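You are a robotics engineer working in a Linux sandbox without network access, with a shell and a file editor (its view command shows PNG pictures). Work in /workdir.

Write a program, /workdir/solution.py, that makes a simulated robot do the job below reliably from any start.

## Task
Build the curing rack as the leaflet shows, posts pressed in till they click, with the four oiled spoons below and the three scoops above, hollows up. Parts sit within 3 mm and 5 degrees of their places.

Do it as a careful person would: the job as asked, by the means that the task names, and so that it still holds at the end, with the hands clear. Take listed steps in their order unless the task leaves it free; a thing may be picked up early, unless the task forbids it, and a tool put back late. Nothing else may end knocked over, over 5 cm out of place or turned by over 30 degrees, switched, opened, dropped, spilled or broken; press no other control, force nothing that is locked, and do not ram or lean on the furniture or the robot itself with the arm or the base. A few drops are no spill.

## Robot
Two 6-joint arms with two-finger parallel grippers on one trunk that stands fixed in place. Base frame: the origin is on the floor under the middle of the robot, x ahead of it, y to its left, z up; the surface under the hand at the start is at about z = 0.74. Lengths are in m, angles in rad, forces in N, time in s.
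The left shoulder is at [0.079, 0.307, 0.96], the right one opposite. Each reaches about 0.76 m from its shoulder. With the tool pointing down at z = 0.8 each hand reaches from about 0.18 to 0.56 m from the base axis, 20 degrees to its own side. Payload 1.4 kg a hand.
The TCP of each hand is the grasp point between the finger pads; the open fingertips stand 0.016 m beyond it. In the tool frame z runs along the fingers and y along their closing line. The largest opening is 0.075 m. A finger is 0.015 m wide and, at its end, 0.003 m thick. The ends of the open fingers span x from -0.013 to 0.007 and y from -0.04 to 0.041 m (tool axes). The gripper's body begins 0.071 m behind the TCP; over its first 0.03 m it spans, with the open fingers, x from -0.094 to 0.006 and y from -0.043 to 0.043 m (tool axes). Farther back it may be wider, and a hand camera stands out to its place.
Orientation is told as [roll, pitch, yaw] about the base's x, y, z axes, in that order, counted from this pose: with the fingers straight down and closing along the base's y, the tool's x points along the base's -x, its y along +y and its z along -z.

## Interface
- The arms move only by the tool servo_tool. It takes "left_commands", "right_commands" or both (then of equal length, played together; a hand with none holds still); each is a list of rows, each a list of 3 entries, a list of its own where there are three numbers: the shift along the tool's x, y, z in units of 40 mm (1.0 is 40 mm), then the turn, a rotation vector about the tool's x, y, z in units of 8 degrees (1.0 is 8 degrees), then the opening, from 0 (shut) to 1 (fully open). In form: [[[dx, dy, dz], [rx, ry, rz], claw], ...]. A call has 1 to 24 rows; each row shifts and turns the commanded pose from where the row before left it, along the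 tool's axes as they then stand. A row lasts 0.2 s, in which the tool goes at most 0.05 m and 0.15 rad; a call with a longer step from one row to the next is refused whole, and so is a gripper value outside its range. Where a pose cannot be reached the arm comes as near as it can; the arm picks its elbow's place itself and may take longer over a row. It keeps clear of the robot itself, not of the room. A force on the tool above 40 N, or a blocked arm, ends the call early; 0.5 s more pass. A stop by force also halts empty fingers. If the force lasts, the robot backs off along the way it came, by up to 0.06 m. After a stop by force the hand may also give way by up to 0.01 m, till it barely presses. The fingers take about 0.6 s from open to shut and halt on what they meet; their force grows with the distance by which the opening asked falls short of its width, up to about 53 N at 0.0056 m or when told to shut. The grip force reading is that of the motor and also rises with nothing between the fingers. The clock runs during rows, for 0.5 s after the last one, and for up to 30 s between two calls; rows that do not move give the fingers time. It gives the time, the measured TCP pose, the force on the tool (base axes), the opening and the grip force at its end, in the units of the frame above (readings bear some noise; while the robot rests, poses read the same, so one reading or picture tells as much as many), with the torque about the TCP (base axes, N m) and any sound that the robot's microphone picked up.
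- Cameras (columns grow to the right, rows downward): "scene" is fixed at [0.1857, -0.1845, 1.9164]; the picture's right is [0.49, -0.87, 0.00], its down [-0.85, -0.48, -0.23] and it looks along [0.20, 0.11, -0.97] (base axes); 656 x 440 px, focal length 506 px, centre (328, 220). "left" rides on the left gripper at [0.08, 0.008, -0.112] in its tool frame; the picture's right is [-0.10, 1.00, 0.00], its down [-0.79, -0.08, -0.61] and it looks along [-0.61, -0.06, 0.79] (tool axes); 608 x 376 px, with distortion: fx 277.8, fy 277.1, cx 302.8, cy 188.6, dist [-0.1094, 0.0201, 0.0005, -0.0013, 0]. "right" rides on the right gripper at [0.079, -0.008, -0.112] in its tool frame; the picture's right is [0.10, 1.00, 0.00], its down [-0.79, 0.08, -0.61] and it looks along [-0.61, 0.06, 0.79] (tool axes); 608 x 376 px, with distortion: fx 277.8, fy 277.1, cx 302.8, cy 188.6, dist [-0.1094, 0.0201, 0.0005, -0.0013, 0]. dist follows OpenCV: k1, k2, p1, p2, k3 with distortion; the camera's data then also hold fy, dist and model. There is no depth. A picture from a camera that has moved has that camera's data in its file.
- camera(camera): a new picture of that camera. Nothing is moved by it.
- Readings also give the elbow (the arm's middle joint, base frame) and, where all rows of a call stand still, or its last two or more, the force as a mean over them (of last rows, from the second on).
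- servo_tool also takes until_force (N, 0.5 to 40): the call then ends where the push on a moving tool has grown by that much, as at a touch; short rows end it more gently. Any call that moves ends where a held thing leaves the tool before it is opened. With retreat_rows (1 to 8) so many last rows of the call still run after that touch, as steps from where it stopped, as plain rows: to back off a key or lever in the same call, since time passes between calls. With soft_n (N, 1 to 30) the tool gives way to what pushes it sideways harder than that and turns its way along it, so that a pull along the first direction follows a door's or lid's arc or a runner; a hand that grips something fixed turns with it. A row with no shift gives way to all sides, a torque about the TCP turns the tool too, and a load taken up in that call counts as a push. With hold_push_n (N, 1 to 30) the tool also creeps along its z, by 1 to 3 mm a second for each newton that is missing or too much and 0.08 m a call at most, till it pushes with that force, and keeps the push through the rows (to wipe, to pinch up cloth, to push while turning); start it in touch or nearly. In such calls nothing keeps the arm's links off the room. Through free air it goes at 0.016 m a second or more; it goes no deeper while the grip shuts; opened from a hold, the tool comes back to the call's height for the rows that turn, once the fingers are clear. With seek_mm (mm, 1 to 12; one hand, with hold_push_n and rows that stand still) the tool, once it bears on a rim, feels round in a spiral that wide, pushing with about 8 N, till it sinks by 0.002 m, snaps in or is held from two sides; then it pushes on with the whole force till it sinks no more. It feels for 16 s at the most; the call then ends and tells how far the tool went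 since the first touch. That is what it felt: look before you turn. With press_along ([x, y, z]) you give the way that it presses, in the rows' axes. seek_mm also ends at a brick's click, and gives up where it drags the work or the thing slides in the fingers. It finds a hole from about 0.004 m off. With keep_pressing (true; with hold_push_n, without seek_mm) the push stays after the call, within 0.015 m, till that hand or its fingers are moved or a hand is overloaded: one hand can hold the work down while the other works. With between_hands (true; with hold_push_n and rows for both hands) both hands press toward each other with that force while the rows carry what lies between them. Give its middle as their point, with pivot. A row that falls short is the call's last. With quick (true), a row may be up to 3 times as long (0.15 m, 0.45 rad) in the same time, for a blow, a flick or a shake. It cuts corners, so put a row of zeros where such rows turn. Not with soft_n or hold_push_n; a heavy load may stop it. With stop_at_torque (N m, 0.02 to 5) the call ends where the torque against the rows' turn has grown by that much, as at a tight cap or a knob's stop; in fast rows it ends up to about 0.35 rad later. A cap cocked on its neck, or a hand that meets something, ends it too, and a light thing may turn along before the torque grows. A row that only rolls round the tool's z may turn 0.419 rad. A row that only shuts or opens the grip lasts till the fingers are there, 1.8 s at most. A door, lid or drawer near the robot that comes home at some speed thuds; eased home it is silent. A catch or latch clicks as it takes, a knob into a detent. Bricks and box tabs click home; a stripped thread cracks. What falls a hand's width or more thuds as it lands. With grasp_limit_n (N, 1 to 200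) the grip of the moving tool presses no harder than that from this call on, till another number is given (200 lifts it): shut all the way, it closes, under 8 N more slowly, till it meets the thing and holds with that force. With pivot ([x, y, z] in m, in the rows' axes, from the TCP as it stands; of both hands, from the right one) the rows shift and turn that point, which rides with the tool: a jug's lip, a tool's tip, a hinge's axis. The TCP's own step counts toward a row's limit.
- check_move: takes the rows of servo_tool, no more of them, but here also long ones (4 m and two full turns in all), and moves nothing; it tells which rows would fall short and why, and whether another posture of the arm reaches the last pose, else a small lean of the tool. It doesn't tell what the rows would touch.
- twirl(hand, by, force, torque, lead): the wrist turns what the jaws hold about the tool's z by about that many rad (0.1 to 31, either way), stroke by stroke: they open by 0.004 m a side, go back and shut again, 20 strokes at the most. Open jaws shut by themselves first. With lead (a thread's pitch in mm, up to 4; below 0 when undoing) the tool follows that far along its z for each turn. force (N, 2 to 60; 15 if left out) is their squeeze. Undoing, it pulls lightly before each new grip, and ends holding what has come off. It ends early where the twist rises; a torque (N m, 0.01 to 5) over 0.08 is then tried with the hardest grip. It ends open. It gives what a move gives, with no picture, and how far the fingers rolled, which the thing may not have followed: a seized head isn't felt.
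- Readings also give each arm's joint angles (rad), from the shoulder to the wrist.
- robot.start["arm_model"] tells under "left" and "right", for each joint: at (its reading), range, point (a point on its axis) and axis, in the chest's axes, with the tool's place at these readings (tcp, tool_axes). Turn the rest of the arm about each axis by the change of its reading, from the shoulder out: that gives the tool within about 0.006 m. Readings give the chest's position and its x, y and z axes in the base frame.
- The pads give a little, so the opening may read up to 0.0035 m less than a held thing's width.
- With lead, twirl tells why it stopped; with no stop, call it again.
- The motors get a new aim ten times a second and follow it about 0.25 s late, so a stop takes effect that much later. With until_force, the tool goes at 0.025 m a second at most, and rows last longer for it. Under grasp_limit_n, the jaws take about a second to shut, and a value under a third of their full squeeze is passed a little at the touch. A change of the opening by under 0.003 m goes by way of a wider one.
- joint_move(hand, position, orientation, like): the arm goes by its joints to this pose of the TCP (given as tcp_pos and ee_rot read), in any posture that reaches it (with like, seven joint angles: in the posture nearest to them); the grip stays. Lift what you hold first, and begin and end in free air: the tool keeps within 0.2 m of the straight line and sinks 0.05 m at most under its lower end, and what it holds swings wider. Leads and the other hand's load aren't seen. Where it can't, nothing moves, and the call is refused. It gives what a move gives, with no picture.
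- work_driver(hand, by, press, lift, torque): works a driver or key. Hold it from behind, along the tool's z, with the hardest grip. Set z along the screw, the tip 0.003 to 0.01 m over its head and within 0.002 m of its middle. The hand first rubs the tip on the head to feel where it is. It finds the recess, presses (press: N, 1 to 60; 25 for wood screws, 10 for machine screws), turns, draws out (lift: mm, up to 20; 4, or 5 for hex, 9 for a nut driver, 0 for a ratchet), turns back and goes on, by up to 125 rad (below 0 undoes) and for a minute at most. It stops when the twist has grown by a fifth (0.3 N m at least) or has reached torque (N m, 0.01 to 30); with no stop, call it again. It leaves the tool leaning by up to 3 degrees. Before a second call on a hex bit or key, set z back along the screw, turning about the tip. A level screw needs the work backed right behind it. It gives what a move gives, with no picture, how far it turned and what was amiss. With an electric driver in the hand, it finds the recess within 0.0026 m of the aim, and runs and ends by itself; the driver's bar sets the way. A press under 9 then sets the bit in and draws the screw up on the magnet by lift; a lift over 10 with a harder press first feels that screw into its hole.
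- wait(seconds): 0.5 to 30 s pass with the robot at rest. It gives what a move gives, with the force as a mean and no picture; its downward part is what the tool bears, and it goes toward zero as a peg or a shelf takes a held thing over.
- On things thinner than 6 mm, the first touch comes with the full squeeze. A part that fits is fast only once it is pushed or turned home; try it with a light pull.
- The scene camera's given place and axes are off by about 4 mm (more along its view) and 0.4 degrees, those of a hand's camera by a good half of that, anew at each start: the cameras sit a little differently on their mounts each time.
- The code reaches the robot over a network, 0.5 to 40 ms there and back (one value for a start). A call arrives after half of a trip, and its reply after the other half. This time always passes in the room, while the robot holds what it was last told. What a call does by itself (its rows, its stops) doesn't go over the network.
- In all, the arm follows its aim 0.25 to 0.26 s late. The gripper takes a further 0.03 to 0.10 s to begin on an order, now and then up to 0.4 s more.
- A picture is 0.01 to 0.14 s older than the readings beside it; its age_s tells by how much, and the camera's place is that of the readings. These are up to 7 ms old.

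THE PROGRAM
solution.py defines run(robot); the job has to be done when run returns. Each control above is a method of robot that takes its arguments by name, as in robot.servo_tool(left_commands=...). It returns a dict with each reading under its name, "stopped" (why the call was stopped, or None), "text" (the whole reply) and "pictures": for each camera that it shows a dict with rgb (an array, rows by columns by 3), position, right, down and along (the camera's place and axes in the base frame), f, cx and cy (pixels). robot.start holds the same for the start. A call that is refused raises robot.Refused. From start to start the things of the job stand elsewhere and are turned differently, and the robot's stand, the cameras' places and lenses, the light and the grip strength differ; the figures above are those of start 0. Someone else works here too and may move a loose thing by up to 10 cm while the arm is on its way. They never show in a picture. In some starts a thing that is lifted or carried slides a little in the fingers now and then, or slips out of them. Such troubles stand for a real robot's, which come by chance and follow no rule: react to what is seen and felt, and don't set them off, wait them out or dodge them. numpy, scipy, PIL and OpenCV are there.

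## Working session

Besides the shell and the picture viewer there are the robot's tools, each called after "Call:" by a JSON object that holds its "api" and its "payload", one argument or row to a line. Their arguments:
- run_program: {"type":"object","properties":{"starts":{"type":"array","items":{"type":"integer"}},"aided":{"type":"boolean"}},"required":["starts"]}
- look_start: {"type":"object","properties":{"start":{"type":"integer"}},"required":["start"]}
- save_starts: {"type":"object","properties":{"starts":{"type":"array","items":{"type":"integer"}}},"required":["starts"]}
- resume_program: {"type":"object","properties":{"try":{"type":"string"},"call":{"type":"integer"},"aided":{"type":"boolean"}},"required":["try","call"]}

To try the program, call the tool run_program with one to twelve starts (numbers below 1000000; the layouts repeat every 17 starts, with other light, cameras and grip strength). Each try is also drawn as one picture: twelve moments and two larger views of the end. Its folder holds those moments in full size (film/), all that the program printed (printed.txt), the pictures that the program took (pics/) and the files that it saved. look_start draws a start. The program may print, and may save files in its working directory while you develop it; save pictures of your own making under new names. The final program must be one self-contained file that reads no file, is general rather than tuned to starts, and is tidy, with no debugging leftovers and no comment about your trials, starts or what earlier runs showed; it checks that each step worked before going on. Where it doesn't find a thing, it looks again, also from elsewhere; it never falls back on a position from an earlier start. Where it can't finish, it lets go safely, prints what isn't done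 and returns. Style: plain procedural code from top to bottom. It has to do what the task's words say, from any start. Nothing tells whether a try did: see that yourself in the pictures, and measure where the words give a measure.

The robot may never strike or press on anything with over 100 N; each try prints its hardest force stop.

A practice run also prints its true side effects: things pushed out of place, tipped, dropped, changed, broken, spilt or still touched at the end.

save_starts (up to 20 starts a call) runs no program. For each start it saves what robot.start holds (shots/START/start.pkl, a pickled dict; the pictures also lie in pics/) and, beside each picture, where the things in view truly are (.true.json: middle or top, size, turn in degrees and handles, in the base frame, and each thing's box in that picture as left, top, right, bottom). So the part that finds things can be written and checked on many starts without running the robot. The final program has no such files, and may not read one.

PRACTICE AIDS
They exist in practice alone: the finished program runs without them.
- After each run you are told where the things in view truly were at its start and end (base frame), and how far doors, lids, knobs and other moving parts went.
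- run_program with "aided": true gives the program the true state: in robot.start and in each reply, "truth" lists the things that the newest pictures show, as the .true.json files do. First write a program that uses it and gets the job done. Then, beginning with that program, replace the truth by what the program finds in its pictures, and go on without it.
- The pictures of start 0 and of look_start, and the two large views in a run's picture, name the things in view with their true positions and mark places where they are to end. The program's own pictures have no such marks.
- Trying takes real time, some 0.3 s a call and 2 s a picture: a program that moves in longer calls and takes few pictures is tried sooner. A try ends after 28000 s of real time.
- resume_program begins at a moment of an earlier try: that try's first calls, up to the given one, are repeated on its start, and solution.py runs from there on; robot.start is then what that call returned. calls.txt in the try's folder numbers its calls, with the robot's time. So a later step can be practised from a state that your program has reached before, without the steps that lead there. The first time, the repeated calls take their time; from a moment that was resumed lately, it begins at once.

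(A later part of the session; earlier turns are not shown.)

```bash
cd /workdir; cat src/10_head.py src/20_shapes.py src/55_plan.py
```

```text
"""Builds the curing rack: posts, spoon combs, spoons, spacers, scoop combs, scoops.

Lengths are in mm and the table top is z = 0. The outlines of the known parts are fitted to
the pictures of the hand cameras. One Gaussian estimate holds the poses of all things together
with the errors of both arms, so every picture also calibrates the arm that took it. Each part
is carried to its place with a grasp that is planned against this estimate; where no single
grasp will do, the part is put down on the way and gripped anew, also by the other hand.
"""
import cv2
import numpy as np
from scipy.linalg import block_diag
from scipy.ndimage import distance_transform_edt
from scipy.optimize import linear_sum_assignment
from scipy.spatial import ConvexHull
from scipy.spatial.transform import Rotation

DEG = np.pi / 180
TABLE_HEIGHT = 740.0
SIDE = {"left": 1, "right": -1}
OTHER = {"left": "right", "right": "left"}


# ---------------------------------------------------------------- poses

def turn(axis, angle):
    """Poses (one for each angle) turned about the x, y or z axis."""
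    angle = np.asarray(angle, float)
    result = np.tile(np.eye(4), angle.shape + (1, 1))
    i, j = (axis + 1) % 3, (axis + 2) % 3
    result[..., i, i] = result[..., j, j] = np.cos(angle)
    result[..., j, i] = np.sin(angle)
    result[..., i, j] = -np.sin(angle)
    return result


def shift(x=0.0, y=0.0, z=0.0):
    offset = np.stack(np.broadcast_arrays(x, y, z), -1)
    result = np.tile(np.eye(4), offset.shape[:-1] + (1, 1))
    result[..., :3, 3] = offset
    return result


def inverse(pose):
    result = pose.copy()
    result[..., :3, :3] = np.swapaxes(pose[..., :3, :3], -1, -2)
    result[..., :3, 3:] = -result[..., :3, :3] @ pose[..., :3, 3:]
    return result


def apply(pose, points):
    return points @ np.swapaxes(pose[..., :3, :3], -1, -2) + pose[..., None, :3, 3]


def motion(twist):
    """The pose for a shift and a rotation vector."""
    result = shift(*twist[:3])
    result[:3, :3] = cv2.Rodrigues(np.array(twist[3:], float))[0]
    return result


def twist_of(pose):
    return np.r_[pose[:3, 3], Rotation.from_matrix(pose[:3, :3]).as_rotvec()]


def adjoint(pose):
    """Expresses small motions of the frame at pose in the frame that pose is given in."""
    result = np.zeros((6, 6))
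    result[:3, :3] = result[3:, 3:] = pose[:3, :3]
    x, y, z = pose[:3, 3]
    result[:3, 3:] = np.array([[0, -z, y], [z, 0, -x], [-y, x, 0]]) @ pose[:3, :3]
    return result


def length(vectors):
    return np.sqrt(np.einsum("...i,...i", vectors, vectors))


def unit(vectors):
    return vectors / (length(vectors)[..., None] + 1e-12)


def grid(*axes):
    """All combinations of the values, as one array for each axis."""
    return [a.ravel() for a in np.meshgrid(*axes, indexing="ij")]


def aim(x, y, z, yaw=0.0, tilt=0.0):
    """A tool pose: fingers down, leant forward by tilt and then turned by yaw (degrees)."""
    return shift(x, y, z) @ turn(2, yaw * DEG) @ turn(1, np.pi - tilt * DEG)


# ---------------------------------------------------------------- the arms

JOINT_AXES = (2, 1, 1, 1, 0, 2)
LINKS = shift(*np.array([[20, 0, 0], [0, 0, 264], [-60, 0, 245], [0, 0, 74], [0, 0, 0],
                         [44, 0, 166.3]]).T)
JOINT_LOW = np.array([-2.583, -1.535, 0.45, -1.535, -1.535, -2.059])
JOINT_HIGH = np.array([2.583, 2.059, 3.054, 1.535, 1.535, 2.059])
LINK_WEIGHTS = 9.81 * np.array([0.15, 1.47, 0.98, 0.46, 0.35, 0.75])
LINK_CENTRES = np.array([[0, 0, 0], [0, 0, 130], [-50, 0, 120], [0, 0, 50], [0, 0, 20], [0, 0, 60]])
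SAG = np.array([0, 0.04, 0.04, 0.33, 0.5, 0]) * DEG
BACKLASH = np.array([0, 0.04, 0, 0.1, 0.07, 0]) * DEG


def joint_frames(base, angles):
    """The frames of the six joints and then of the tool."""
    frames = []
    for i, axis in enumerate(JOINT_AXES):
        frames.append(base @ turn(axis, angles[..., i]))
        base = frames[-1] @ LINKS[i]
    return frames + [base]


def joint_angles(base, tool):
    """The joint angles for tool poses, and how far (rad) they keep inside their ranges."""
    wrist = inverse(base) @ tool @ inverse(LINKS[5])
    swing = np.arctan2(wrist[..., 1, 3], wrist[..., 0, 3])
    wrist = turn(2, -swing) @ wrist
    lean = -np.arcsin(np.clip(wrist[..., 1, 2], -1, 1))
    pitch = np.arctan2(wrist[..., 0, 2], wrist[..., 2, 2]) % (2 * np.pi)
    rest = turn(0, -lean) @ turn(1, -pitch) @ wrist
    roll = np.arctan2(rest[..., 1, 0], rest[..., 0, 0])
    out = wrist[..., 0, 3] - 20 - 74 * np.sin(pitch)
    up = wrist[..., 2, 3] - 74 * np.cos(pitch)
    upper, fore, crook = 264, np.hypot(60, 245), np.arctan2(60, 245)
    cosine = (out ** 2 + up ** 2 - upper ** 2 - fore ** 2) / (2 * upper * fore)
    bend = np.arccos(np.clip(cosine, -1, 1))
    lift = np.arctan2(out, up) - np.arctan2(fore * np.sin(bend), upper + fore * np.cos(bend))
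    angles = np.stack([swing, lift, bend + crook, pitch - lift - bend - crook, lean, roll], -1)
    slack = np.minimum(angles - JOINT_LOW, JOINT_HIGH - angles).min(-1)
    return angles, slack - np.maximum(cosine - 1, 0)


def joint_loads(angles):
    """The torques (N m) with which gravity turns the joints."""
    frames = joint_frames(np.eye(4), angles)
    centres = np.array([apply(f, c[None])[0] for f, c in zip(frames, LINK_CENTRES)])
    torques = np.zeros(6)
    for i, axis in enumerate(JOINT_AXES):
        x, y, _ = LINK_WEIGHTS[i:] @ (centres[i:] - frames[i][:3, 3])
        torques[i] = frames[i][:3, axis] @ [-y, x, 0]
    return torques / 1000


def droop(angles):
    """How far gravity bends each joint beyond its reading."""
    loads = joint_loads(angles)
    return SAG * loads + BACKLASH * np.tanh(loads / 0.05)


def levers(frames, point):
    """How each joint moves a point that rides on the tool."""
    return np.array([np.cross(f[:3, axis], point - f[:3, 3]) for f, axis in zip(frames, JOINT_AXES)])


# ---------------------------------------------------------------- shapes

TABLE, OAK, BEECH, DOWEL, PALE, HOLLOW, DARK, HOLE, BLACK, PAPER, STEEL, UNSEEN = range(12)


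def block(low, high):
    return np.stack(grid(*zip(low, high)), -1).astype(float)


def oval(x, y, z, a, b, count=20):
    angle = np.arange(count) * 2 * np.pi / count
    return np.stack([x + a * np.cos(angle), y + b * np.sin(angle), np.full(count, z)], -1)


def lathe(profile):
    return np.vstack([oval(0, 0, z, r, r, 16) for z, r in profile])


def solid(material, parts, holes=(), lining=HOLE, smooth=False, boxes=None, seams=()):
    """A shape made of convex parts; holes are (x, y, z, a, b) ovals on its level faces."""
    planes, starts, edges = [], [], []
    for corners in parts:
        hull = ConvexHull(corners)
        starts.append(sum(map(len, planes)))
        planes.append(np.unique(hull.equations.round(5), axis=0))
        face, k = np.nonzero(hull.neighbors > np.arange(len(hull.neighbors))[:, None])
        a = corners[hull.simplices[face, (k + 1) % 3]]
        b = corners[hull.simplices[face, (k + 2) % 3]]
        n, m = hull.equations[face, :3], hull.equations[hull.neighbors[face, k], :3]
        seam = np.isin(a[:, 0], seams) & (a[:, 0] == b[:, 0])
        bend = (n * m).sum(1)
        edges.append(np.c_[a, b, n, m, bend < 0.8][(bend < 0.99999) & ~seam])
    middle = np.vstack(parts)[:, 2].mean()
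    for hole in holes:
        rim = oval(*hole, 32)
        normal = np.tile([0, 0, np.sign(hole[2] - middle)], (len(rim), 1))
        edges.append(np.c_[rim, np.roll(rim, 1, 0), normal, normal, np.ones(len(rim))])
    edges = np.vstack(edges)
    along = edges[:, 3:6] - edges[:, :3]
    count = np.ceil(length(along) / 2).astype(int)
    index = np.repeat(np.arange(len(edges)), count)
    share = np.concatenate([(np.arange(n) + 0.5) / n for n in count])
    corners = np.vstack(parts)
    boxes = np.array(boxes or [(p.min(0), p.max(0)) for p in parts], float)
    planes, starts = np.vstack(planes).astype(np.float32), np.array(starts)
    scatter = np.random.default_rng(0).uniform(corners.min(0), corners.max(0), (800, 3))
    inside = np.maximum.reduceat(scatter @ planes[:, :3].T + planes[:, 3], starts, 1).min(1) < -0.4
    return dict(material=material, lining=lining, smooth=smooth, holes=holes, corners=corners,
                planes=planes, starts=starts, low=corners.min(0), high=corners.max(0),
                parts=parts, boxes=boxes, inside=scatter[inside][:100],
                points=edges[index, :3] + share[:, None] * along[index],
                tangents=unit(along)[index], spans=(length(along) / count)[index],
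                normals=edges[index, 6:12].reshape(-1, 2, 3), sharp=edges[index, 12] > 0)


def board_shape():
    rim = np.vstack([oval(x, y, z, 8, 8, 16) for x in (-134, 134) for y in (-67, 67) for z in (0, 18)])
    return solid(OAK, [rim], [(u, v, 18, 5.4, 5.4) for u, v in POST_SPOTS])


def comb_shape(notches, top, bottom):
    feet = [-137.5] + [u + s * bottom for u in notches for s in (-1, 1)] + [137.5]
    crowns = [-137.5] + [u + s * top for u in notches for s in (-1, 1)] + [137.5]
    teeth = [np.array([(x, y, z) for z, ends in ((14, feet), (22, crowns))
                       for x in ends[i:i + 2] for y in (-11, 11)], float)
             for i in range(0, len(feet), 2)]
    holes = [(u, 0, z, 6.7, 6.7) for u in (-122, 122) for z in (0, 22)]
    return solid(BEECH, [block((-137.5, -11, 0), (137.5, 11, 14))] + teeth, holes,
                 boxes=[((-137.5, -11, 0), (137.5, 11, 22))])


def carved_shape(sections, bowl, hollow, squareness):
    """Handle sections are (x, y, half width, bottom, top), bowl slices (x, y, z, a, b)."""
    circle = oval(0, 0, 0, 1, 1, 16)[:, :2].round(6)
    across, up = (np.sign(circle) * abs(circle) ** squareness).T
    rings = [np.c_[np.full(16, x), y + w * across, (high + low + (high - low) * up) / 2]
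             for x, y, w, low, high in sections]
    parts = [np.vstack(rings[:4])] + [np.vstack(pair) for pair in zip(rings[3:], rings[4:])]
    parts.append(np.vstack([oval(*level, 24) for level in bowl]))
    return solid(PALE, parts, [hollow], HOLLOW, True, seams=[s[0] for s in sections[3:]])


def rest_shape(gauge):
    rails = [block((-135, y - 7, 0), (135, y + 7, 13.5)) for y in (-gauge / 2, gauge / 2)]
    ties = [block((x - 7, 7 - gauge / 2, 0), (x + 7, gauge / 2 - 7, 5)) for x in (-125, 125)]
    return solid(DARK, rails + ties)


def finger_shape(levels, side):
    """Levels are (z, front x, back x, inner y, outer y) in the tool's axes, for the shut hand."""
    slices = [block((front, inner, z), (back, outer, z)) * [1, side, 1]
              for z, front, back, inner, outer in levels]
    return solid(STEEL, [np.vstack(pair) for pair in zip(slices, slices[1:])])


POST_SPOTS = [(-122, 39), (122, 39), (-122, -39), (122, -39)]
SPOON_SPOTS = (-75, -25, 25, 75)
SCOOP_SPOTS = (-66, 0, 66)
BOARD_TOP = 18
POST_LENGTH = 98
POST_SEAT = 6
POST_TRAVEL = 3
HOLDER_FLOOR = 6
FINGER = [(15.4, -4.2, 5.9, 0.1, 2.4), (11.3, -7.4, 6.9, 0, 3), (3.3, -14.8, 6.9, 0, 4.5),
          (-8.7, -25.1, 6.9, 0.45, 6.4), (-22.7, -35.3, 6.9, 1.1, 11.2), (-35.7, -46.1, 6.9, 1.7, 16.9),
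          (-48.7, -76, 6.9, 3, 22.3), (-60, -92, 6.9, 3.5, 27)]
SPOON = ([(-86, 0.1, 3, 3.3, 9.1), (-84, 0.1, 6.4, 1.5, 10.4), (-78, -0.1, 8.9, 0.4, 10.2),
          (-50, -1.1, 7.7, 0.4, 10), (-15, -0.7, 6, 1, 9.4), (15, 0.5, 4.3, 1, 11.3),
          (24, 0.8, 7.2, 0.4, 11.9), (36, 1, 14.9, 1.5, 11.9)],
         [(57, 0, 0, 17, 9.9), (56.8, 0, 4, 22.8, 14.7), (57.1, 0.1, 8, 26.5, 18.6), (56.9, 0.3, 12, 28.8, 20.5)],
         (56.5, 0.45, 12, 24.7, 16.6), 0.56)
SCOOP = ([(-56.8, -0.2, 5.6, 2.3, 11.7), (-55, -0.4, 7.6, 0.4, 12.1), (-50, -0.6, 9.5, 0.1, 12),
          (-35, -0.8, 9.2, 0.1, 12.2), (-22, -0.7, 7.9, 0.1, 14.2), (-10, -0.4, 6.7, 0.1, 18.1),
          (-1, -0.2, 8.4, 0.1, 19.8), (10, 0.1, 17.2, 1, 19.9)],
         [(30, 0, 0, 14, 12.5), (29.6, 0, 6, 20.8, 17), (29.9, 0, 13, 24.8, 21.8), (29.9, 0.2, 20, 27.1, 24.7)],
         (29.7, 0.1, 20, 22.7, 20.1), 0.46)
SHAPES = {
    "board": board_shape(),
    "post": solid(DOWEL, [lathe([(0, 3.5), (1.5, 5), (12, 5)]), lathe([(12, 6), (91, 6), (94.6, 5.35), (98, 3)])],
                  smooth=True),
    "spacer": solid(DARK, [lathe([(0, 12), (26, 12)])], [(0, 0, z, 6.7, 6.7) for z in (0, 26)], BLACK, True),
    "spoon bowl comb": comb_shape(SPOON_SPOTS, 22.5, 12.5),
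    "spoon handle comb": comb_shape(SPOON_SPOTS, 11.5, 8.5),
    "scoop bowl comb": comb_shape(SCOOP_SPOTS, 22.5, 12.5),
    "scoop handle comb": comb_shape(SCOOP_SPOTS, 13.7, 10.7),
    "spoon": carved_shape(*SPOON),
    "scoop": carved_shape(*SCOOP),
    "spoon rest": rest_shape(107),
    "scoop rest": rest_shape(71),
    "holder": solid(DARK, [block((-100, -20, 0), (100, 20, 18))]),
    "leaflet": solid(PAPER, [block((-210, 0, -1), (210, 300, 0))], boxes=[((-215, -5, -150), (215, 305, 2))]),
    "finger+": finger_shape(FINGER, 1),
    "finger-": finger_shape(FINGER, -1),
    "palm": solid(UNSEEN, [block((-95, -70, -100), (9, 70, -57))], boxes=[((-95, -50, -260), (105, 50, -57))]),
}


# ---------------------------------------------------------------- planning
#
# Arms and what they carry are covered with balls (x, y, z, radius), other things with boxes.

def finger_balls():
    levels = np.array(FINGER)[::-1]
    balls = []
    for z in (14.1, 9, 4, -2, -9, -17, -26, -36, -47, -58):
        front, back, inner, outer = [np.interp(z, levels[:, 0], column) for column in levels[:, 1:].T]
        radius = (outer - inner) / 2
        count = int((back - front - 2 * radius) / max(7, 1.4 * radius)) + 2
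        balls += [(x, inner + radius, z, radius) for x in np.linspace(front + radius, back - radius, count)]
    return np.array(balls)


def thing_balls(kind):
    shape = SHAPES[kind]
    cells = np.unique((shape["points"] // 9).astype(int), axis=0, return_index=True)[1]
    return np.c_[shape["points"][cells], np.ones(len(cells))]


FINGER_BALLS = finger_balls()
BODY_BALLS = np.array([(x, y, z, 15) for x in (-82, -57, -31, -6) for y in (-31, -10, 10, 31) for z in (-74, -92)]
                      + [(-44, 0, -115, 35), (-44, 0, -145, 37), (-44, 0, -170, 42), (85, 0, -119, 25),
                         (60, 0, -128, 16), (35, 0, -132, 16), (10, 0, -132, 16)], float)
FOREARM_BALLS = np.array([(-60, 0, z, 42) for z in (65, 125, 185, 245)], float)
LOAD_BALLS = {kind: thing_balls(kind) for kind in STOCK}
AMPLE = 30.0
REGRIP_COST = 12
STEADY_ELBOW = 1.0


def room(state, points, radii, ignore):
    """How far balls keep from things and obstacles, and how far they keep above table and board."""
    flat, radii = points.reshape(-1, 3), np.broadcast_to(radii, points.shape[:-1]).ravel()
    field = state["field"]
    cells = np.clip(((flat - np.r_[MAP_CORNER, 0]) / FIELD_CELL + 0.5).astype(int), 0, np.array(field.shape) - 1)
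    gap, floor = field[tuple(cells.T)] - radii, flat[:, 2] - radii
    columns, reach = np.ascontiguousarray(flat.T), radii + AMPLE
    for thing in state["things"]:
        if any(thing is other or thing["parent"] is other for other in ignore):
< truncated lines 334-439 >
... axes, cost in ((sideways, 0), (upways, 2))] + [bowl]
    return [np.array(column, float) for column in zip(*pinches)]


PARTS = ("post", "spacer") + CARVED + COMBS
GRIPS = {kind: grip_table(kind) for kind in PARTS}
PINCHES = {kind: pinch_table(kind) for kind in PARTS}


def squared(pose, choice, share=1.0):
    """The pose in the tool that a thing takes as the fingers shut on it and turn it square, or by a share of that."""
    across = pose[:3, :3] @ unit(pose[1, :3] * choice["axes"])
    axis = np.cross(across, [0, 1, 0])
    point = apply(pose, choice["pinch"][None])[0]
    turned = motion(np.r_[0, 0, 0, share * unit(axis) * np.arcsin(min(length(axis), 1))])
    return shift(point[0], 0, point[2]) @ turned @ shift(*-point) @ pose


def setbacks(thing, poses):
    """The cost of tool poses like those with which the thing was missed before."""
    return 6 * sum((length(poses[..., :3, 3] - missed[:3, 3]) < 14)
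                   & ((poses[..., :3, :3] * missed[:3, :3]).sum((-1, -2)) > 2.88) for missed in thing["missed"])


def pick_choices(state, hand, thing):
    """For each way to hold a thing: the cost of picking it up, and how it is done."""
    kind, pose = thing["kind"], world_pose(thing)
    grips, tool = GRIPS[kind], state["tools"][hand]
    poses = pose @ grips["spins"] @ grips["poses"][:, None]
    best, picks = np.full(len(poses), np.inf), [None] * len(poses)
    for spare, extra in ((8, 0), (5, 2)):
        opening = grips["widths"].max() + 2 * spare
        costs = rate(state, tool, poses, 60, opening) + (grips["costs"] + extra)[:, None] + setbacks(thing, poses)
        for i in np.flatnonzero(costs.min(1) < best):
            best[i] = costs[i].min()
            picks[i] = dict(hand=hand, thing=thing, grip=inverse(pose) @ poses[i, costs[i].argmin()], skew=0,
                            pinch=grips["centres"][i, :3, 3], axes=(kind in ("post", "spacer"), 1, 0),
                            opening=opening, widths=grips["widths"][i] + np.array([-6, 6]))
    return best + state["random"].uniform(0, 2 * thing["failures"], len(best)), picks


def awkward_picks(state, hand, thing):
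    """The best ways to get hold of a thing that lies badly: the fingers come at any angle and turn it as they shut."""
    kind, pose, tool, random = thing["kind"], world_pose(thing), state["tools"][hand], state["random"]
    x, y, _ = middle_of(thing) - tool["base"][:3, 3]
    picks = []
    for attempt in range(10):
        points, axes, widths, costs = [column[:, None].repeat(2000, 1).reshape((-1,) + column.shape[1:])
                                       for column in PINCHES[kind]]
        pitch, lean, roll, bite = random.uniform([-15, -50, -115, 4], [58, 50, 115, 10], (len(costs), 4)).T
        poses = aim(*apply(pose, points).T, np.arctan2(y, x) / DEG, pitch) @ turn(0, lean * DEG) @ turn(2, roll * DEG)
        poses = poses @ shift(-1, 0, bite - FINGER[0][0])
        skews = np.arccos(np.minimum(length(poses[:, :3, 1] @ pose[:3, :3] * axes), 1)) / DEG
        costs = np.where(skews < 45, 2 + costs + (skews / 14) ** 2 + ((10 - bite) / 3) ** 2, np.inf) + setbacks(thing, poses)
        guess = costs + strain(tool, poses, 60)[1] + random.uniform(0, 3 * attempt, len(costs))
        best = np.argsort(guess)[:min(np.isfinite(guess).sum(), 500)]
        if not len(best):
            continue
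        grips = inverse(pose) @ poses[best]
        spans = closing_width(kind, grips, -60, 2)
        total = costs[best] + rate(state, tool, poses[best], 60, spans + 12, (thing,))
        total += np.maximum(spans - widths[best] - 3, 0) / 2
        body = depth_in(kind, pose, apply(poses[best], BODY_BALLS[:, :3])) - BODY_BALLS[:, 3]
        for k in np.flatnonzero((total < np.inf) & (spans < 63) & (body.min(1) > 3)):
            picks.append(dict(hand=hand, thing=thing, grip=grips[k], skew=skews[best[k]], pinch=points[best[k]],
                              axes=axes[best[k]], opening=spans[k] + 12, widths=(4, spans[k] + 5), cost=total[k]))
        if len(picks) > 200:
            break
    return sorted(picks, key=lambda choice: choice["cost"])[:60]


def put_poses(kind, goal, grips):
    """The tool poses, for each grip and each symmetry, that leave a thing at goal."""
    return goal[..., None, None, :, :] @ GRIPS[kind]["spins"] @ grips[:, None]


def put_costs(state, hand, thing, goal, grips, sunk=0.0, width=None):
    """For each grip and symmetry the cost of putting a thing at a goal."""
    kind, tool = thing["kind"], state["tools"][hand]
    poses = put_poses(kind, goal_pose(goal), grips)
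    if width is None:
        width = tool["opening"] if tool["held"] is thing and len(grips) == 1 else GRIPS[kind]["widths"].max()
    costs = rate(state, tool, poses, goal["entry"] + 15, width + 7, (thing,), sunk)
    angles = reach_for(tool, poses)[0]
    if goal["parent"]:
        costs = costs + 60 * np.maximum(STEADY_ELBOW - angles[..., 2], 0) ** 2
    if goal.get("press"):
        frames = joint_frames(true_base(tool), angles)
        for joint in (3, 4):
            arm = goal_pose(goal)[:3, 3] - frames[joint][..., :3, 3]
            costs = costs + (np.cross(frames[joint][..., :3, JOINT_AXES[joint]], arm)[..., 2] / 50) ** 2
    return costs


def goal_pose(goal):
    return goal["pose"] if goal["parent"] is None else world_pose(goal["parent"]) @ goal["pose"]


def table_spots(state, thing):
    """Goals on the table at which a thing has room around it. A post lies there."""
    kind = thing["kind"]
    turns = [0] if kind == "spacer" else range(0, 180, 15) if kind in COMBS else range(0, 360, 30)
    x, y, yaw = grid(np.arange(230, 560, 25), np.arange(-400, 401, 30), turns)
    level = resting(kind, turn(1, 90 * DEG * (kind == "post")))
    poses = shift(x, y) @ turn(2, yaw * DEG) @ level
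    points = apply(poses, block(SHAPES[kind]["low"], SHAPES[kind]["high"]))
    cells = np.clip(((points[..., :2] - MAP_CORNER) / FIELD_CELL[0]).astype(int), 0, np.array(state["table"].shape) - 1)
    poses = poses[(state["table"][cells[..., 0], cells[..., 1]] > 15).all(1)]
    for stride in (8, 1):
        balls = LOAD_BALLS[kind][::stride, :3]
        gap, floor = room(state, apply(poses, balls), 14.0, (thing,) + tuple(state["tools"].values()))
        poses = poses[(gap > 0) & (floor > apply(level, balls)[:, 2].min() - 14.5)]
    return [dict(kind=kind, parent=None, pose=pose, entry=0, threaded=False) for pose in poses]


def free_spots(state, thing, goal):
    """Goals at which a thing can be left for a while: a post also in a hole, a comb also between the posts."""
    kind, board = thing["kind"], state["board"]
    if kind == "post" and not thing["tumbled"]:
        spots = [dict(goal, pose=shift(u, v, POST_SEAT), press=False) for u, v in POST_SPOTS]
        return [spot for spot in spots if occupant(state, spot, 15) is None]
    spots = table_spots(state, thing)
    if kind in COMBS and not any(t["parent"] is board for t in things_of(state, "spoon")):
        spots += [dict(goal, pose=shift(u, 0, BOARD_TOP), entry=25, threaded=False) for u in (-50, 0, 50)]
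    return spots


def plan_set_down(state, hand, thing, grip, width, count=12000):
    """The cost of the best spot on the table for a thing held in a grip, and that spot.

    If the grip doesn't let it down level, it is leant so that it tips the right way up when it is let go.
    """
    kind, random = thing["kind"], state["random"]
    spots = np.array([spot["pose"] for spot in table_spots(state, thing)] or [shift(z=-1000)])
    level = spots[random.integers(len(spots), size=count)]
    roll = random.choice([0, 0, 0, 15, -15, 30, -30, 45, -45, 60, -60], count)
    pitch = random.choice([0, 0, 0, 0, 20, -20, 45, -45], count)
    poses = level @ turn(1, pitch * DEG) @ turn(0, roll * DEG) @ random.choice(GRIPS[kind]["spins"], count)
    corners, middle = SHAPES[kind]["corners"][::3], np.r_[(SHAPES[kind]["low"] + SHAPES[kind]["high"]) / 2, 1]
    lift = random.choice([0, 0, 0, 6, 14], count)
    poses = shift(z=lift - apply(poses, corners)[..., 2].min(1)) @ poses
    fall = ((poses - level) @ middle)[:, 2]
    costs = rate(state, state["tools"][hand], poses @ grip, 50, width + 10, (thing,), 2) + (roll / 15) ** 2 + fall / 3
    best = costs.argmin()
    return costs[best], dict(kind=kind, parent=None, pose=poses[best], entry=0, threaded=False,
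                             leant=bool(roll[best] or pitch[best] or lift[best]))


def occupant(state, goal, within):
    """The thing of a goal's kind that stands about there, if any."""
    for thing in things_of(state, goal["kind"]):
        if length(world_pose(thing)[:3, 3] - goal_pose(goal)[:3, 3]) < within and not in_hand(thing):
            return thing
    return None


def plan_stopover(state, thing, goal, ways):
    """The best place to put a thing down so that a new grip reaches its goal.

    Ways are (hand, grips, their costs) for the first leg. Gives (cost, way, grip's index, spot).
    """
    kind, grips = thing["kind"], GRIPS[thing["kind"]]
    last = {hand: put_costs(state, hand, thing, goal, grips["poses"]).min(1) + grips["costs"] for hand in SIDE}
    spots = free_spots(state, thing, goal)
    spots = [spots[i] for i in state["random"].permutation(len(spots))[:500]]

    def shortlist(grip_poses, costs, count):
        chosen = np.argsort(costs)[:count]
        chosen = chosen[costs[chosen] < np.inf]
        return grip_poses[chosen], costs[chosen], chosen

    def rough(hand, grip_poses, costs):
        grip_poses, costs, _ = shortlist(grip_poses, costs, 60 // len(grips["spins"]) + 2)
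        poses = put_poses(kind, np.array([goal_pose(spot) for spot in spots]), grip_poses)
        return (strain(state["tools"][hand], poses, 40)[1] + costs[:, None]).min((1, 2), initial=np.inf)

    def fine(hand, spot, grip_poses, costs, sunk):
        grip_poses, costs, chosen = shortlist(grip_poses, costs, 60)
        if not len(chosen):
            return np.inf, None
        costs = costs + put_costs(state, hand, thing, spot, grip_poses, sunk).min(1)
        return costs.min(), chosen[costs.argmin()]

    if not spots:
        return np.inf, None, None, None
    if kind in CARVED:
        tips = apply(grips["poses"], FINGER_BALLS[:3, :3])[..., 2].min(1)
        last = {hand: np.where(tips > 1, costs, np.inf) for hand, costs in last.items()}
        ways = [(hand, poses, np.where((len(poses) == 1) | (apply(poses, FINGER_BALLS[:3, :3])[..., 2].min(1) > 1),
                                       costs, np.inf)) for hand, poses, costs in ways]
    guess = np.min([rough(*way) for way in ways], 0) + np.min([rough(h, grips["poses"], last[h]) for h in SIDE], 0)
    best = (np.inf, None, None, None)
    for count, i in enumerate(np.argsort(guess)[:40]):
        if guess[i] >= best[0] or count > 10 and best[0] < np.inf:
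            break
        onward = min(fine(hand, dict(spots[i], entry=50), grips["poses"], last[hand], 0)[0] for hand in SIDE)
        for way in ways * int(onward < best[0]):
            cost, index = fine(way[0], spots[i], way[1], way[2], 4 * (len(way[1]) == 1))
            if cost + onward < best[0]:
                best = (cost + onward, way, index, spots[i])
    return best


def plan_awkward(state, thing, goal):
    """The best awkward pick of a thing, with the cost of getting it on to its goal; None if there is none."""
    picks = []
    for hand in SIDE:
        found = awkward_picks(state, hand, thing)
        if found:
            grips = np.array([inverse(squared(inverse(choice["grip"]), choice)) for choice in found])
            widths = closing_width(thing["kind"], grips, -60, 0.1)[:, None]
            onward = np.minimum(put_costs(state, hand, thing, goal, grips, width=widths).min(1), REGRIP_COST + 6)
            picks += [dict(choice, cost=choice["cost"] + cost) for choice, cost in zip(found, onward)]
    return min(picks, key=lambda choice: choice["cost"], default=None)


def plan_fetch(state, things, goals):
    """Chooses a thing for the first goal, with an eye on the later ones, and how to pick it up."""
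    grips = GRIPS[goals[0]["kind"]]["poses"]
    puts = [{hand: put_costs(state, hand, things[0], goal, grips).min(1) for hand in SIDE} for goal in goals]
    choices = [{hand: pick_choices(state, hand, thing) for hand in SIDE} for thing in things]
    easiest = [min(picks[hand][0].min() for hand in SIDE) for picks in choices]
    direct = np.array([[min(min((picks[hand][0] + put[hand]).min() for hand in SIDE), least + 25, 100)
                        for picks, least in zip(choices, easiest)] for put in puts])
    rows, columns = linear_sum_assignment(direct)
    for j in sorted(range(len(things)), key=lambda j: (j not in columns[rows == 0], direct[0, j])):
        picks = choices[j]
        cost, hand = min(((picks[hand][0] + puts[0][hand]).min(), hand) for hand in SIDE)
        choice = picks[hand][1][(picks[hand][0] + puts[0][hand]).argmin()]
        if cost > REGRIP_COST + 4 and easiest[j] < np.inf:
            detour, way, index, _ = plan_stopover(state, things[j], goals[0], [(h, grips, picks[h][0]) for h in SIDE])
            if detour + REGRIP_COST < cost:
                cost, choice = detour + REGRIP_COST, picks[way[0]][1][index]
        awkward = plan_awkward(state, things[j], goals[0]) if easiest[j] > 6 or cost == np.inf else None
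        if awkward and awkward["cost"] < cost:
            return awkward
        if cost < np.inf:
            return dict(choice, cost=cost)
    return None


def easiest_pick(state, thing):
    """The cost of the easiest way to pick a thing up, and that way; None if there is none."""
    ways = [way for hand in SIDE for way in zip(*pick_choices(state, hand, thing))]
    if min(cost for cost, _ in ways) > 10:
        ways += [(choice["cost"], choice) for hand in SIDE for choice in awkward_picks(state, hand, thing)]
    return min(ways, key=lambda way: way[0])


def job_steps(board):
    """The leaflet's steps as lists of goals. Entry is the height over its place at which a part engages."""
    def goals(kind, poses, entry):
        return [dict(kind=kind, parent=board, pose=pose, entry=entry, press=kind == "post",
                     threaded=kind not in CARVED)
                for pose in poses]

    post_top, lengthwise = POST_SEAT + POST_LENGTH, turn(2, 90 * DEG)
    spots = sorted(POST_SPOTS, key=lambda spot: spot[0])
    return [goals("post", [shift(u, v, POST_SEAT) for u, v in spots], BOARD_TOP - POST_SEAT),
            goals("spoon bowl comb", [shift(0, 39, 18)], post_top - 18),
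            goals("spoon handle comb", [shift(0, -39, 18)], post_top - 18),
            goals("spoon", [shift(u, -17.5, 32) @ lengthwise for u in SPOON_SPOTS[::-1]], 9),
            goals("spacer", [shift(u, v, 40) for u, v in spots], post_top - 40),
            goals("scoop bowl comb", [shift(0, 39, 66)], post_top - 66),
            goals("scoop handle comb", [shift(0, -39, 66)], post_top - 66),
            goals("scoop", [shift(u, 9.5, 80) @ lengthwise for u in SCOOP_SPOTS[::-1]], 9)]
```

```bash
cd /workdir; sed -n 30,145p src/55_plan.py
```

```text
STEADY_ELBOW = 1.0


def room(state, points, radii, ignore):
    """How far balls keep from things and obstacles, and how far they keep above table and board."""
    flat, radii = points.reshape(-1, 3), np.broadcast_to(radii, points.shape[:-1]).ravel()
    field = state["field"]
    cells = np.clip(((flat - np.r_[MAP_CORNER, 0]) / FIELD_CELL + 0.5).astype(int), 0, np.array(field.shape) - 1)
    gap, floor = field[tuple(cells.T)] - radii, flat[:, 2] - radii
    columns, reach = np.ascontiguousarray(flat.T), radii + AMPLE
    for thing in state["things"]:
        if any(thing is other or thing["parent"] is other for other in ignore):
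            continue
        pose, boxes = world_pose(thing), SHAPES[thing["kind"]]["boxes"]
        corners = apply(pose, block(boxes[:, 0].min(0), boxes[:, 1].max(0)))
        near = np.flatnonzero(columns[2] - reach < corners[:, 2].max())
        for axis in (1, 0):
            values = columns[axis, near]
            near = near[(values + reach[near] > corners[:, axis].min()) & (values - reach[near] < corners[:, axis].max())]
        if thing["kind"] == "board":
            over = depth_in("board", pose, flat[near] * [1, 1, 0] + [0, 0, 9]) < radii[near] + 3
            floor[near] -= BOARD_TOP * over
        elif len(near):
            gap[near] = np.minimum(gap[near], depth_in(thing["kind"], pose, flat[near]) - radii[near])
    return np.minimum(gap, AMPLE).reshape(points.shape[:-1]).min(-1), floor.reshape(points.shape[:-1]).min(-1)


def clearance(state, tool, angles, opening, ignore=(), load=None):
    """The room that an arm has in each of the postures (true angles), with its load if one is given."""
    frames = joint_frames(true_base(tool), angles)
    groups = [(frames[6] @ shift(y=side * opening / 2), FINGER_BALLS * [1, side, 1, 1]) for side in (1, -1)]
    groups += [(frames[6], BODY_BALLS), (frames[2], FOREARM_BALLS)]
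    if load is not None:
        groups.append((frames[6] @ load["pose"], LOAD_BALLS[load["kind"]]))
    points = np.concatenate([apply(frame, balls[:, :3]) for frame, balls in groups], -2)
    return room(state, points, np.concatenate([balls[:, 3] for _, balls in groups]), (tool,) + tuple(ignore))


def reach_for(tool, poses):
    """True joint angles for tool poses, and their slack; the elbow's counts less as the arm straightens."""
    angles, slack = joint_angles(true_base(tool), poses)
    readings = angles - tool["errors"][:6]
    inside = np.minimum((readings - JOINT_LOW) * [1, 1, 0.4, 1, 1, 1], JOINT_HIGH - readings).min(-1)
    return angles, np.where(slack < -0.03, slack, inside)


def strain(tool, poses, rise):
    """The cost of standing at tool poses and of rising from there; infinite where out of reach."""
    angles, slack = reach_for(tool, poses)
    slack = np.minimum(slack, reach_for(tool, shift(z=rise) @ poses)[1] + 0.02)
    cost = 60 * np.maximum(0.25 - slack, 0) ** 2 + 4 * (1 + poses[..., 2, 2]) + 0.1 * angles[..., 5] ** 2
    for place in tool["barred"]:
        cost = cost + 40 * (length(poses[..., :3, 3] - place) < 50)
    return angles, np.where(slack > 0.05, cost, np.inf)


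def rate(state, tool, poses, rise, opening, ignore=(), sunk=0.0):
    """The cost of tool poses with their strain and the room that they leave once the other arm is parked."""
    angles, cost = strain(tool, poses, rise)
    ignore += (state["tools"][OTHER[tool["hand"]]],)
    flat, opening = cost.reshape(-1), np.broadcast_to(opening, cost.shape).ravel()
    usable = np.flatnonzero(flat < np.inf)
    for i in range(0, len(usable), 400):
        chunk = usable[i:i + 400]
        gap, floor = clearance(state, tool, angles.reshape(-1, 6)[chunk], opening[chunk], ignore)
        flat[chunk] += np.where((gap > 1.2) & (floor > 0.3 - sunk), 0.2 * np.maximum(7 - gap, 0) ** 2, np.inf)
    return flat.reshape(cost.shape)


def closing_width(kind, poses, nearest, margin=0.0):
    """The opening at which the fingers meet a thing, of their length from tool z = nearest on."""
    levels = np.array(FINGER)[::-1]
    x, y, z = np.moveaxis(apply(inverse(poses), SHAPES[kind]["points"][::1 + 4 * (margin > 0)]), -1, 0)
    front, back, inner = [np.interp(z, levels[:, 0], column) for column in levels[:, 1:4].T]
    between = (x > front - margin) & (x < back + margin) & (z > nearest) & (z < levels[-1, 0] + margin)
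    return 2 * (abs(y) - inner).max(-1, where=between, initial=0)


def grip_table(kind):
    """The ways to hold a kind of thing: tool poses in its axes, with costs, widths and symmetries."""
    tilts, yaws, spins = (-25, -12, 0, 10, 20, 30, 38, 45), (0,), (0, 180)
    if kind == "post":
        tilts, spins = (-10, 0, 10, 20, 30, 40, 50, 65, 80, 95), range(0, 360, 15)
        pinches = [(0, z, None, cost) for z, cost in ((45, 2), (62, 0.5), (76, 0), (88, 0.5))]
    elif kind == "spacer":
        pinches, spins = [(0, 14, 3, 0), (0, 18, 10, 1.5)], range(0, 360, 15)
    elif kind in COMBS:
        pinches = [(x, 9, 2, (x / 35) ** 2) for x in range(-100, 101, 20)]
    else:
        places, middle = {"spoon": ((-72, -56, -40, -25, -12, -1, 5, 11), 5), "scoop": ((-45, -35, -26, -18, -11), -10)}[kind]
        pinches = [(x, 6, tip, cost + ((x - middle) / 28) ** 2) for x in places for tip, cost in ((-3, 0), (1.3, 1))]
        yaws, spins = (0, 180), (0,)
    grips = []
    for x, z, tip, cost in pinches:
        for yaw, tilt in zip(*grid(yaws, tilts)):
            depth = 10 if tip is None else (z - tip - 5 * abs(np.sin(tilt * DEG))) / np.cos(tilt * DEG)
            pose = aim(x, 0, z, yaw, tilt) @ shift(-1, 0, depth - FINGER[0][0])
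            width = closing_width(kind, pose, 3)
            if closing_width(kind, pose, -60) < width + 1.5:
                grips.append((pose, shift(x, 0, z), cost, max(width, 19 * (kind in CARVED))))
    poses, centres, costs, widths = map(np.array, zip(*grips))
    return dict(poses=poses, centres=centres, costs=costs, widths=widths, spins=turn(2, np.array(spins) * DEG))


def pinch_table(kind):
    """The places at which a thing can be pinched: middle, the axes across which it is held, width and cost."""
    sideways, upways, round_about = (0, 1, 0), (0, 0, 1), (1, 1, 0)
    if kind == "post":
        pinches = [((0, 0, z), round_about, 12, 0) for z in (45, 62, 76)]
    elif kind == "spacer":
        pinches = [((0, 0, 13), round_about, 24, 0), ((0, 0, 13), upways, 26, 6)]
    elif kind in COMBS:
        pinches = [((x, 0, 10), axes, 22, (x / 35) ** 2) for x in range(-100, 101, 25) for axes in (sideways, upways)]
    else:
        handle, bowl = {"spoon": (((-70, 5), (-45, 5), (-20, 5), (5, 6)), ((57, 0, 10), sideways, 41, 5)),
                        "scoop": (((-45, 6), (-33, 6), (-22, 7), (-13, 8.5)), ((30, 0, 17), round_about, 54, 3))}[kind]
```

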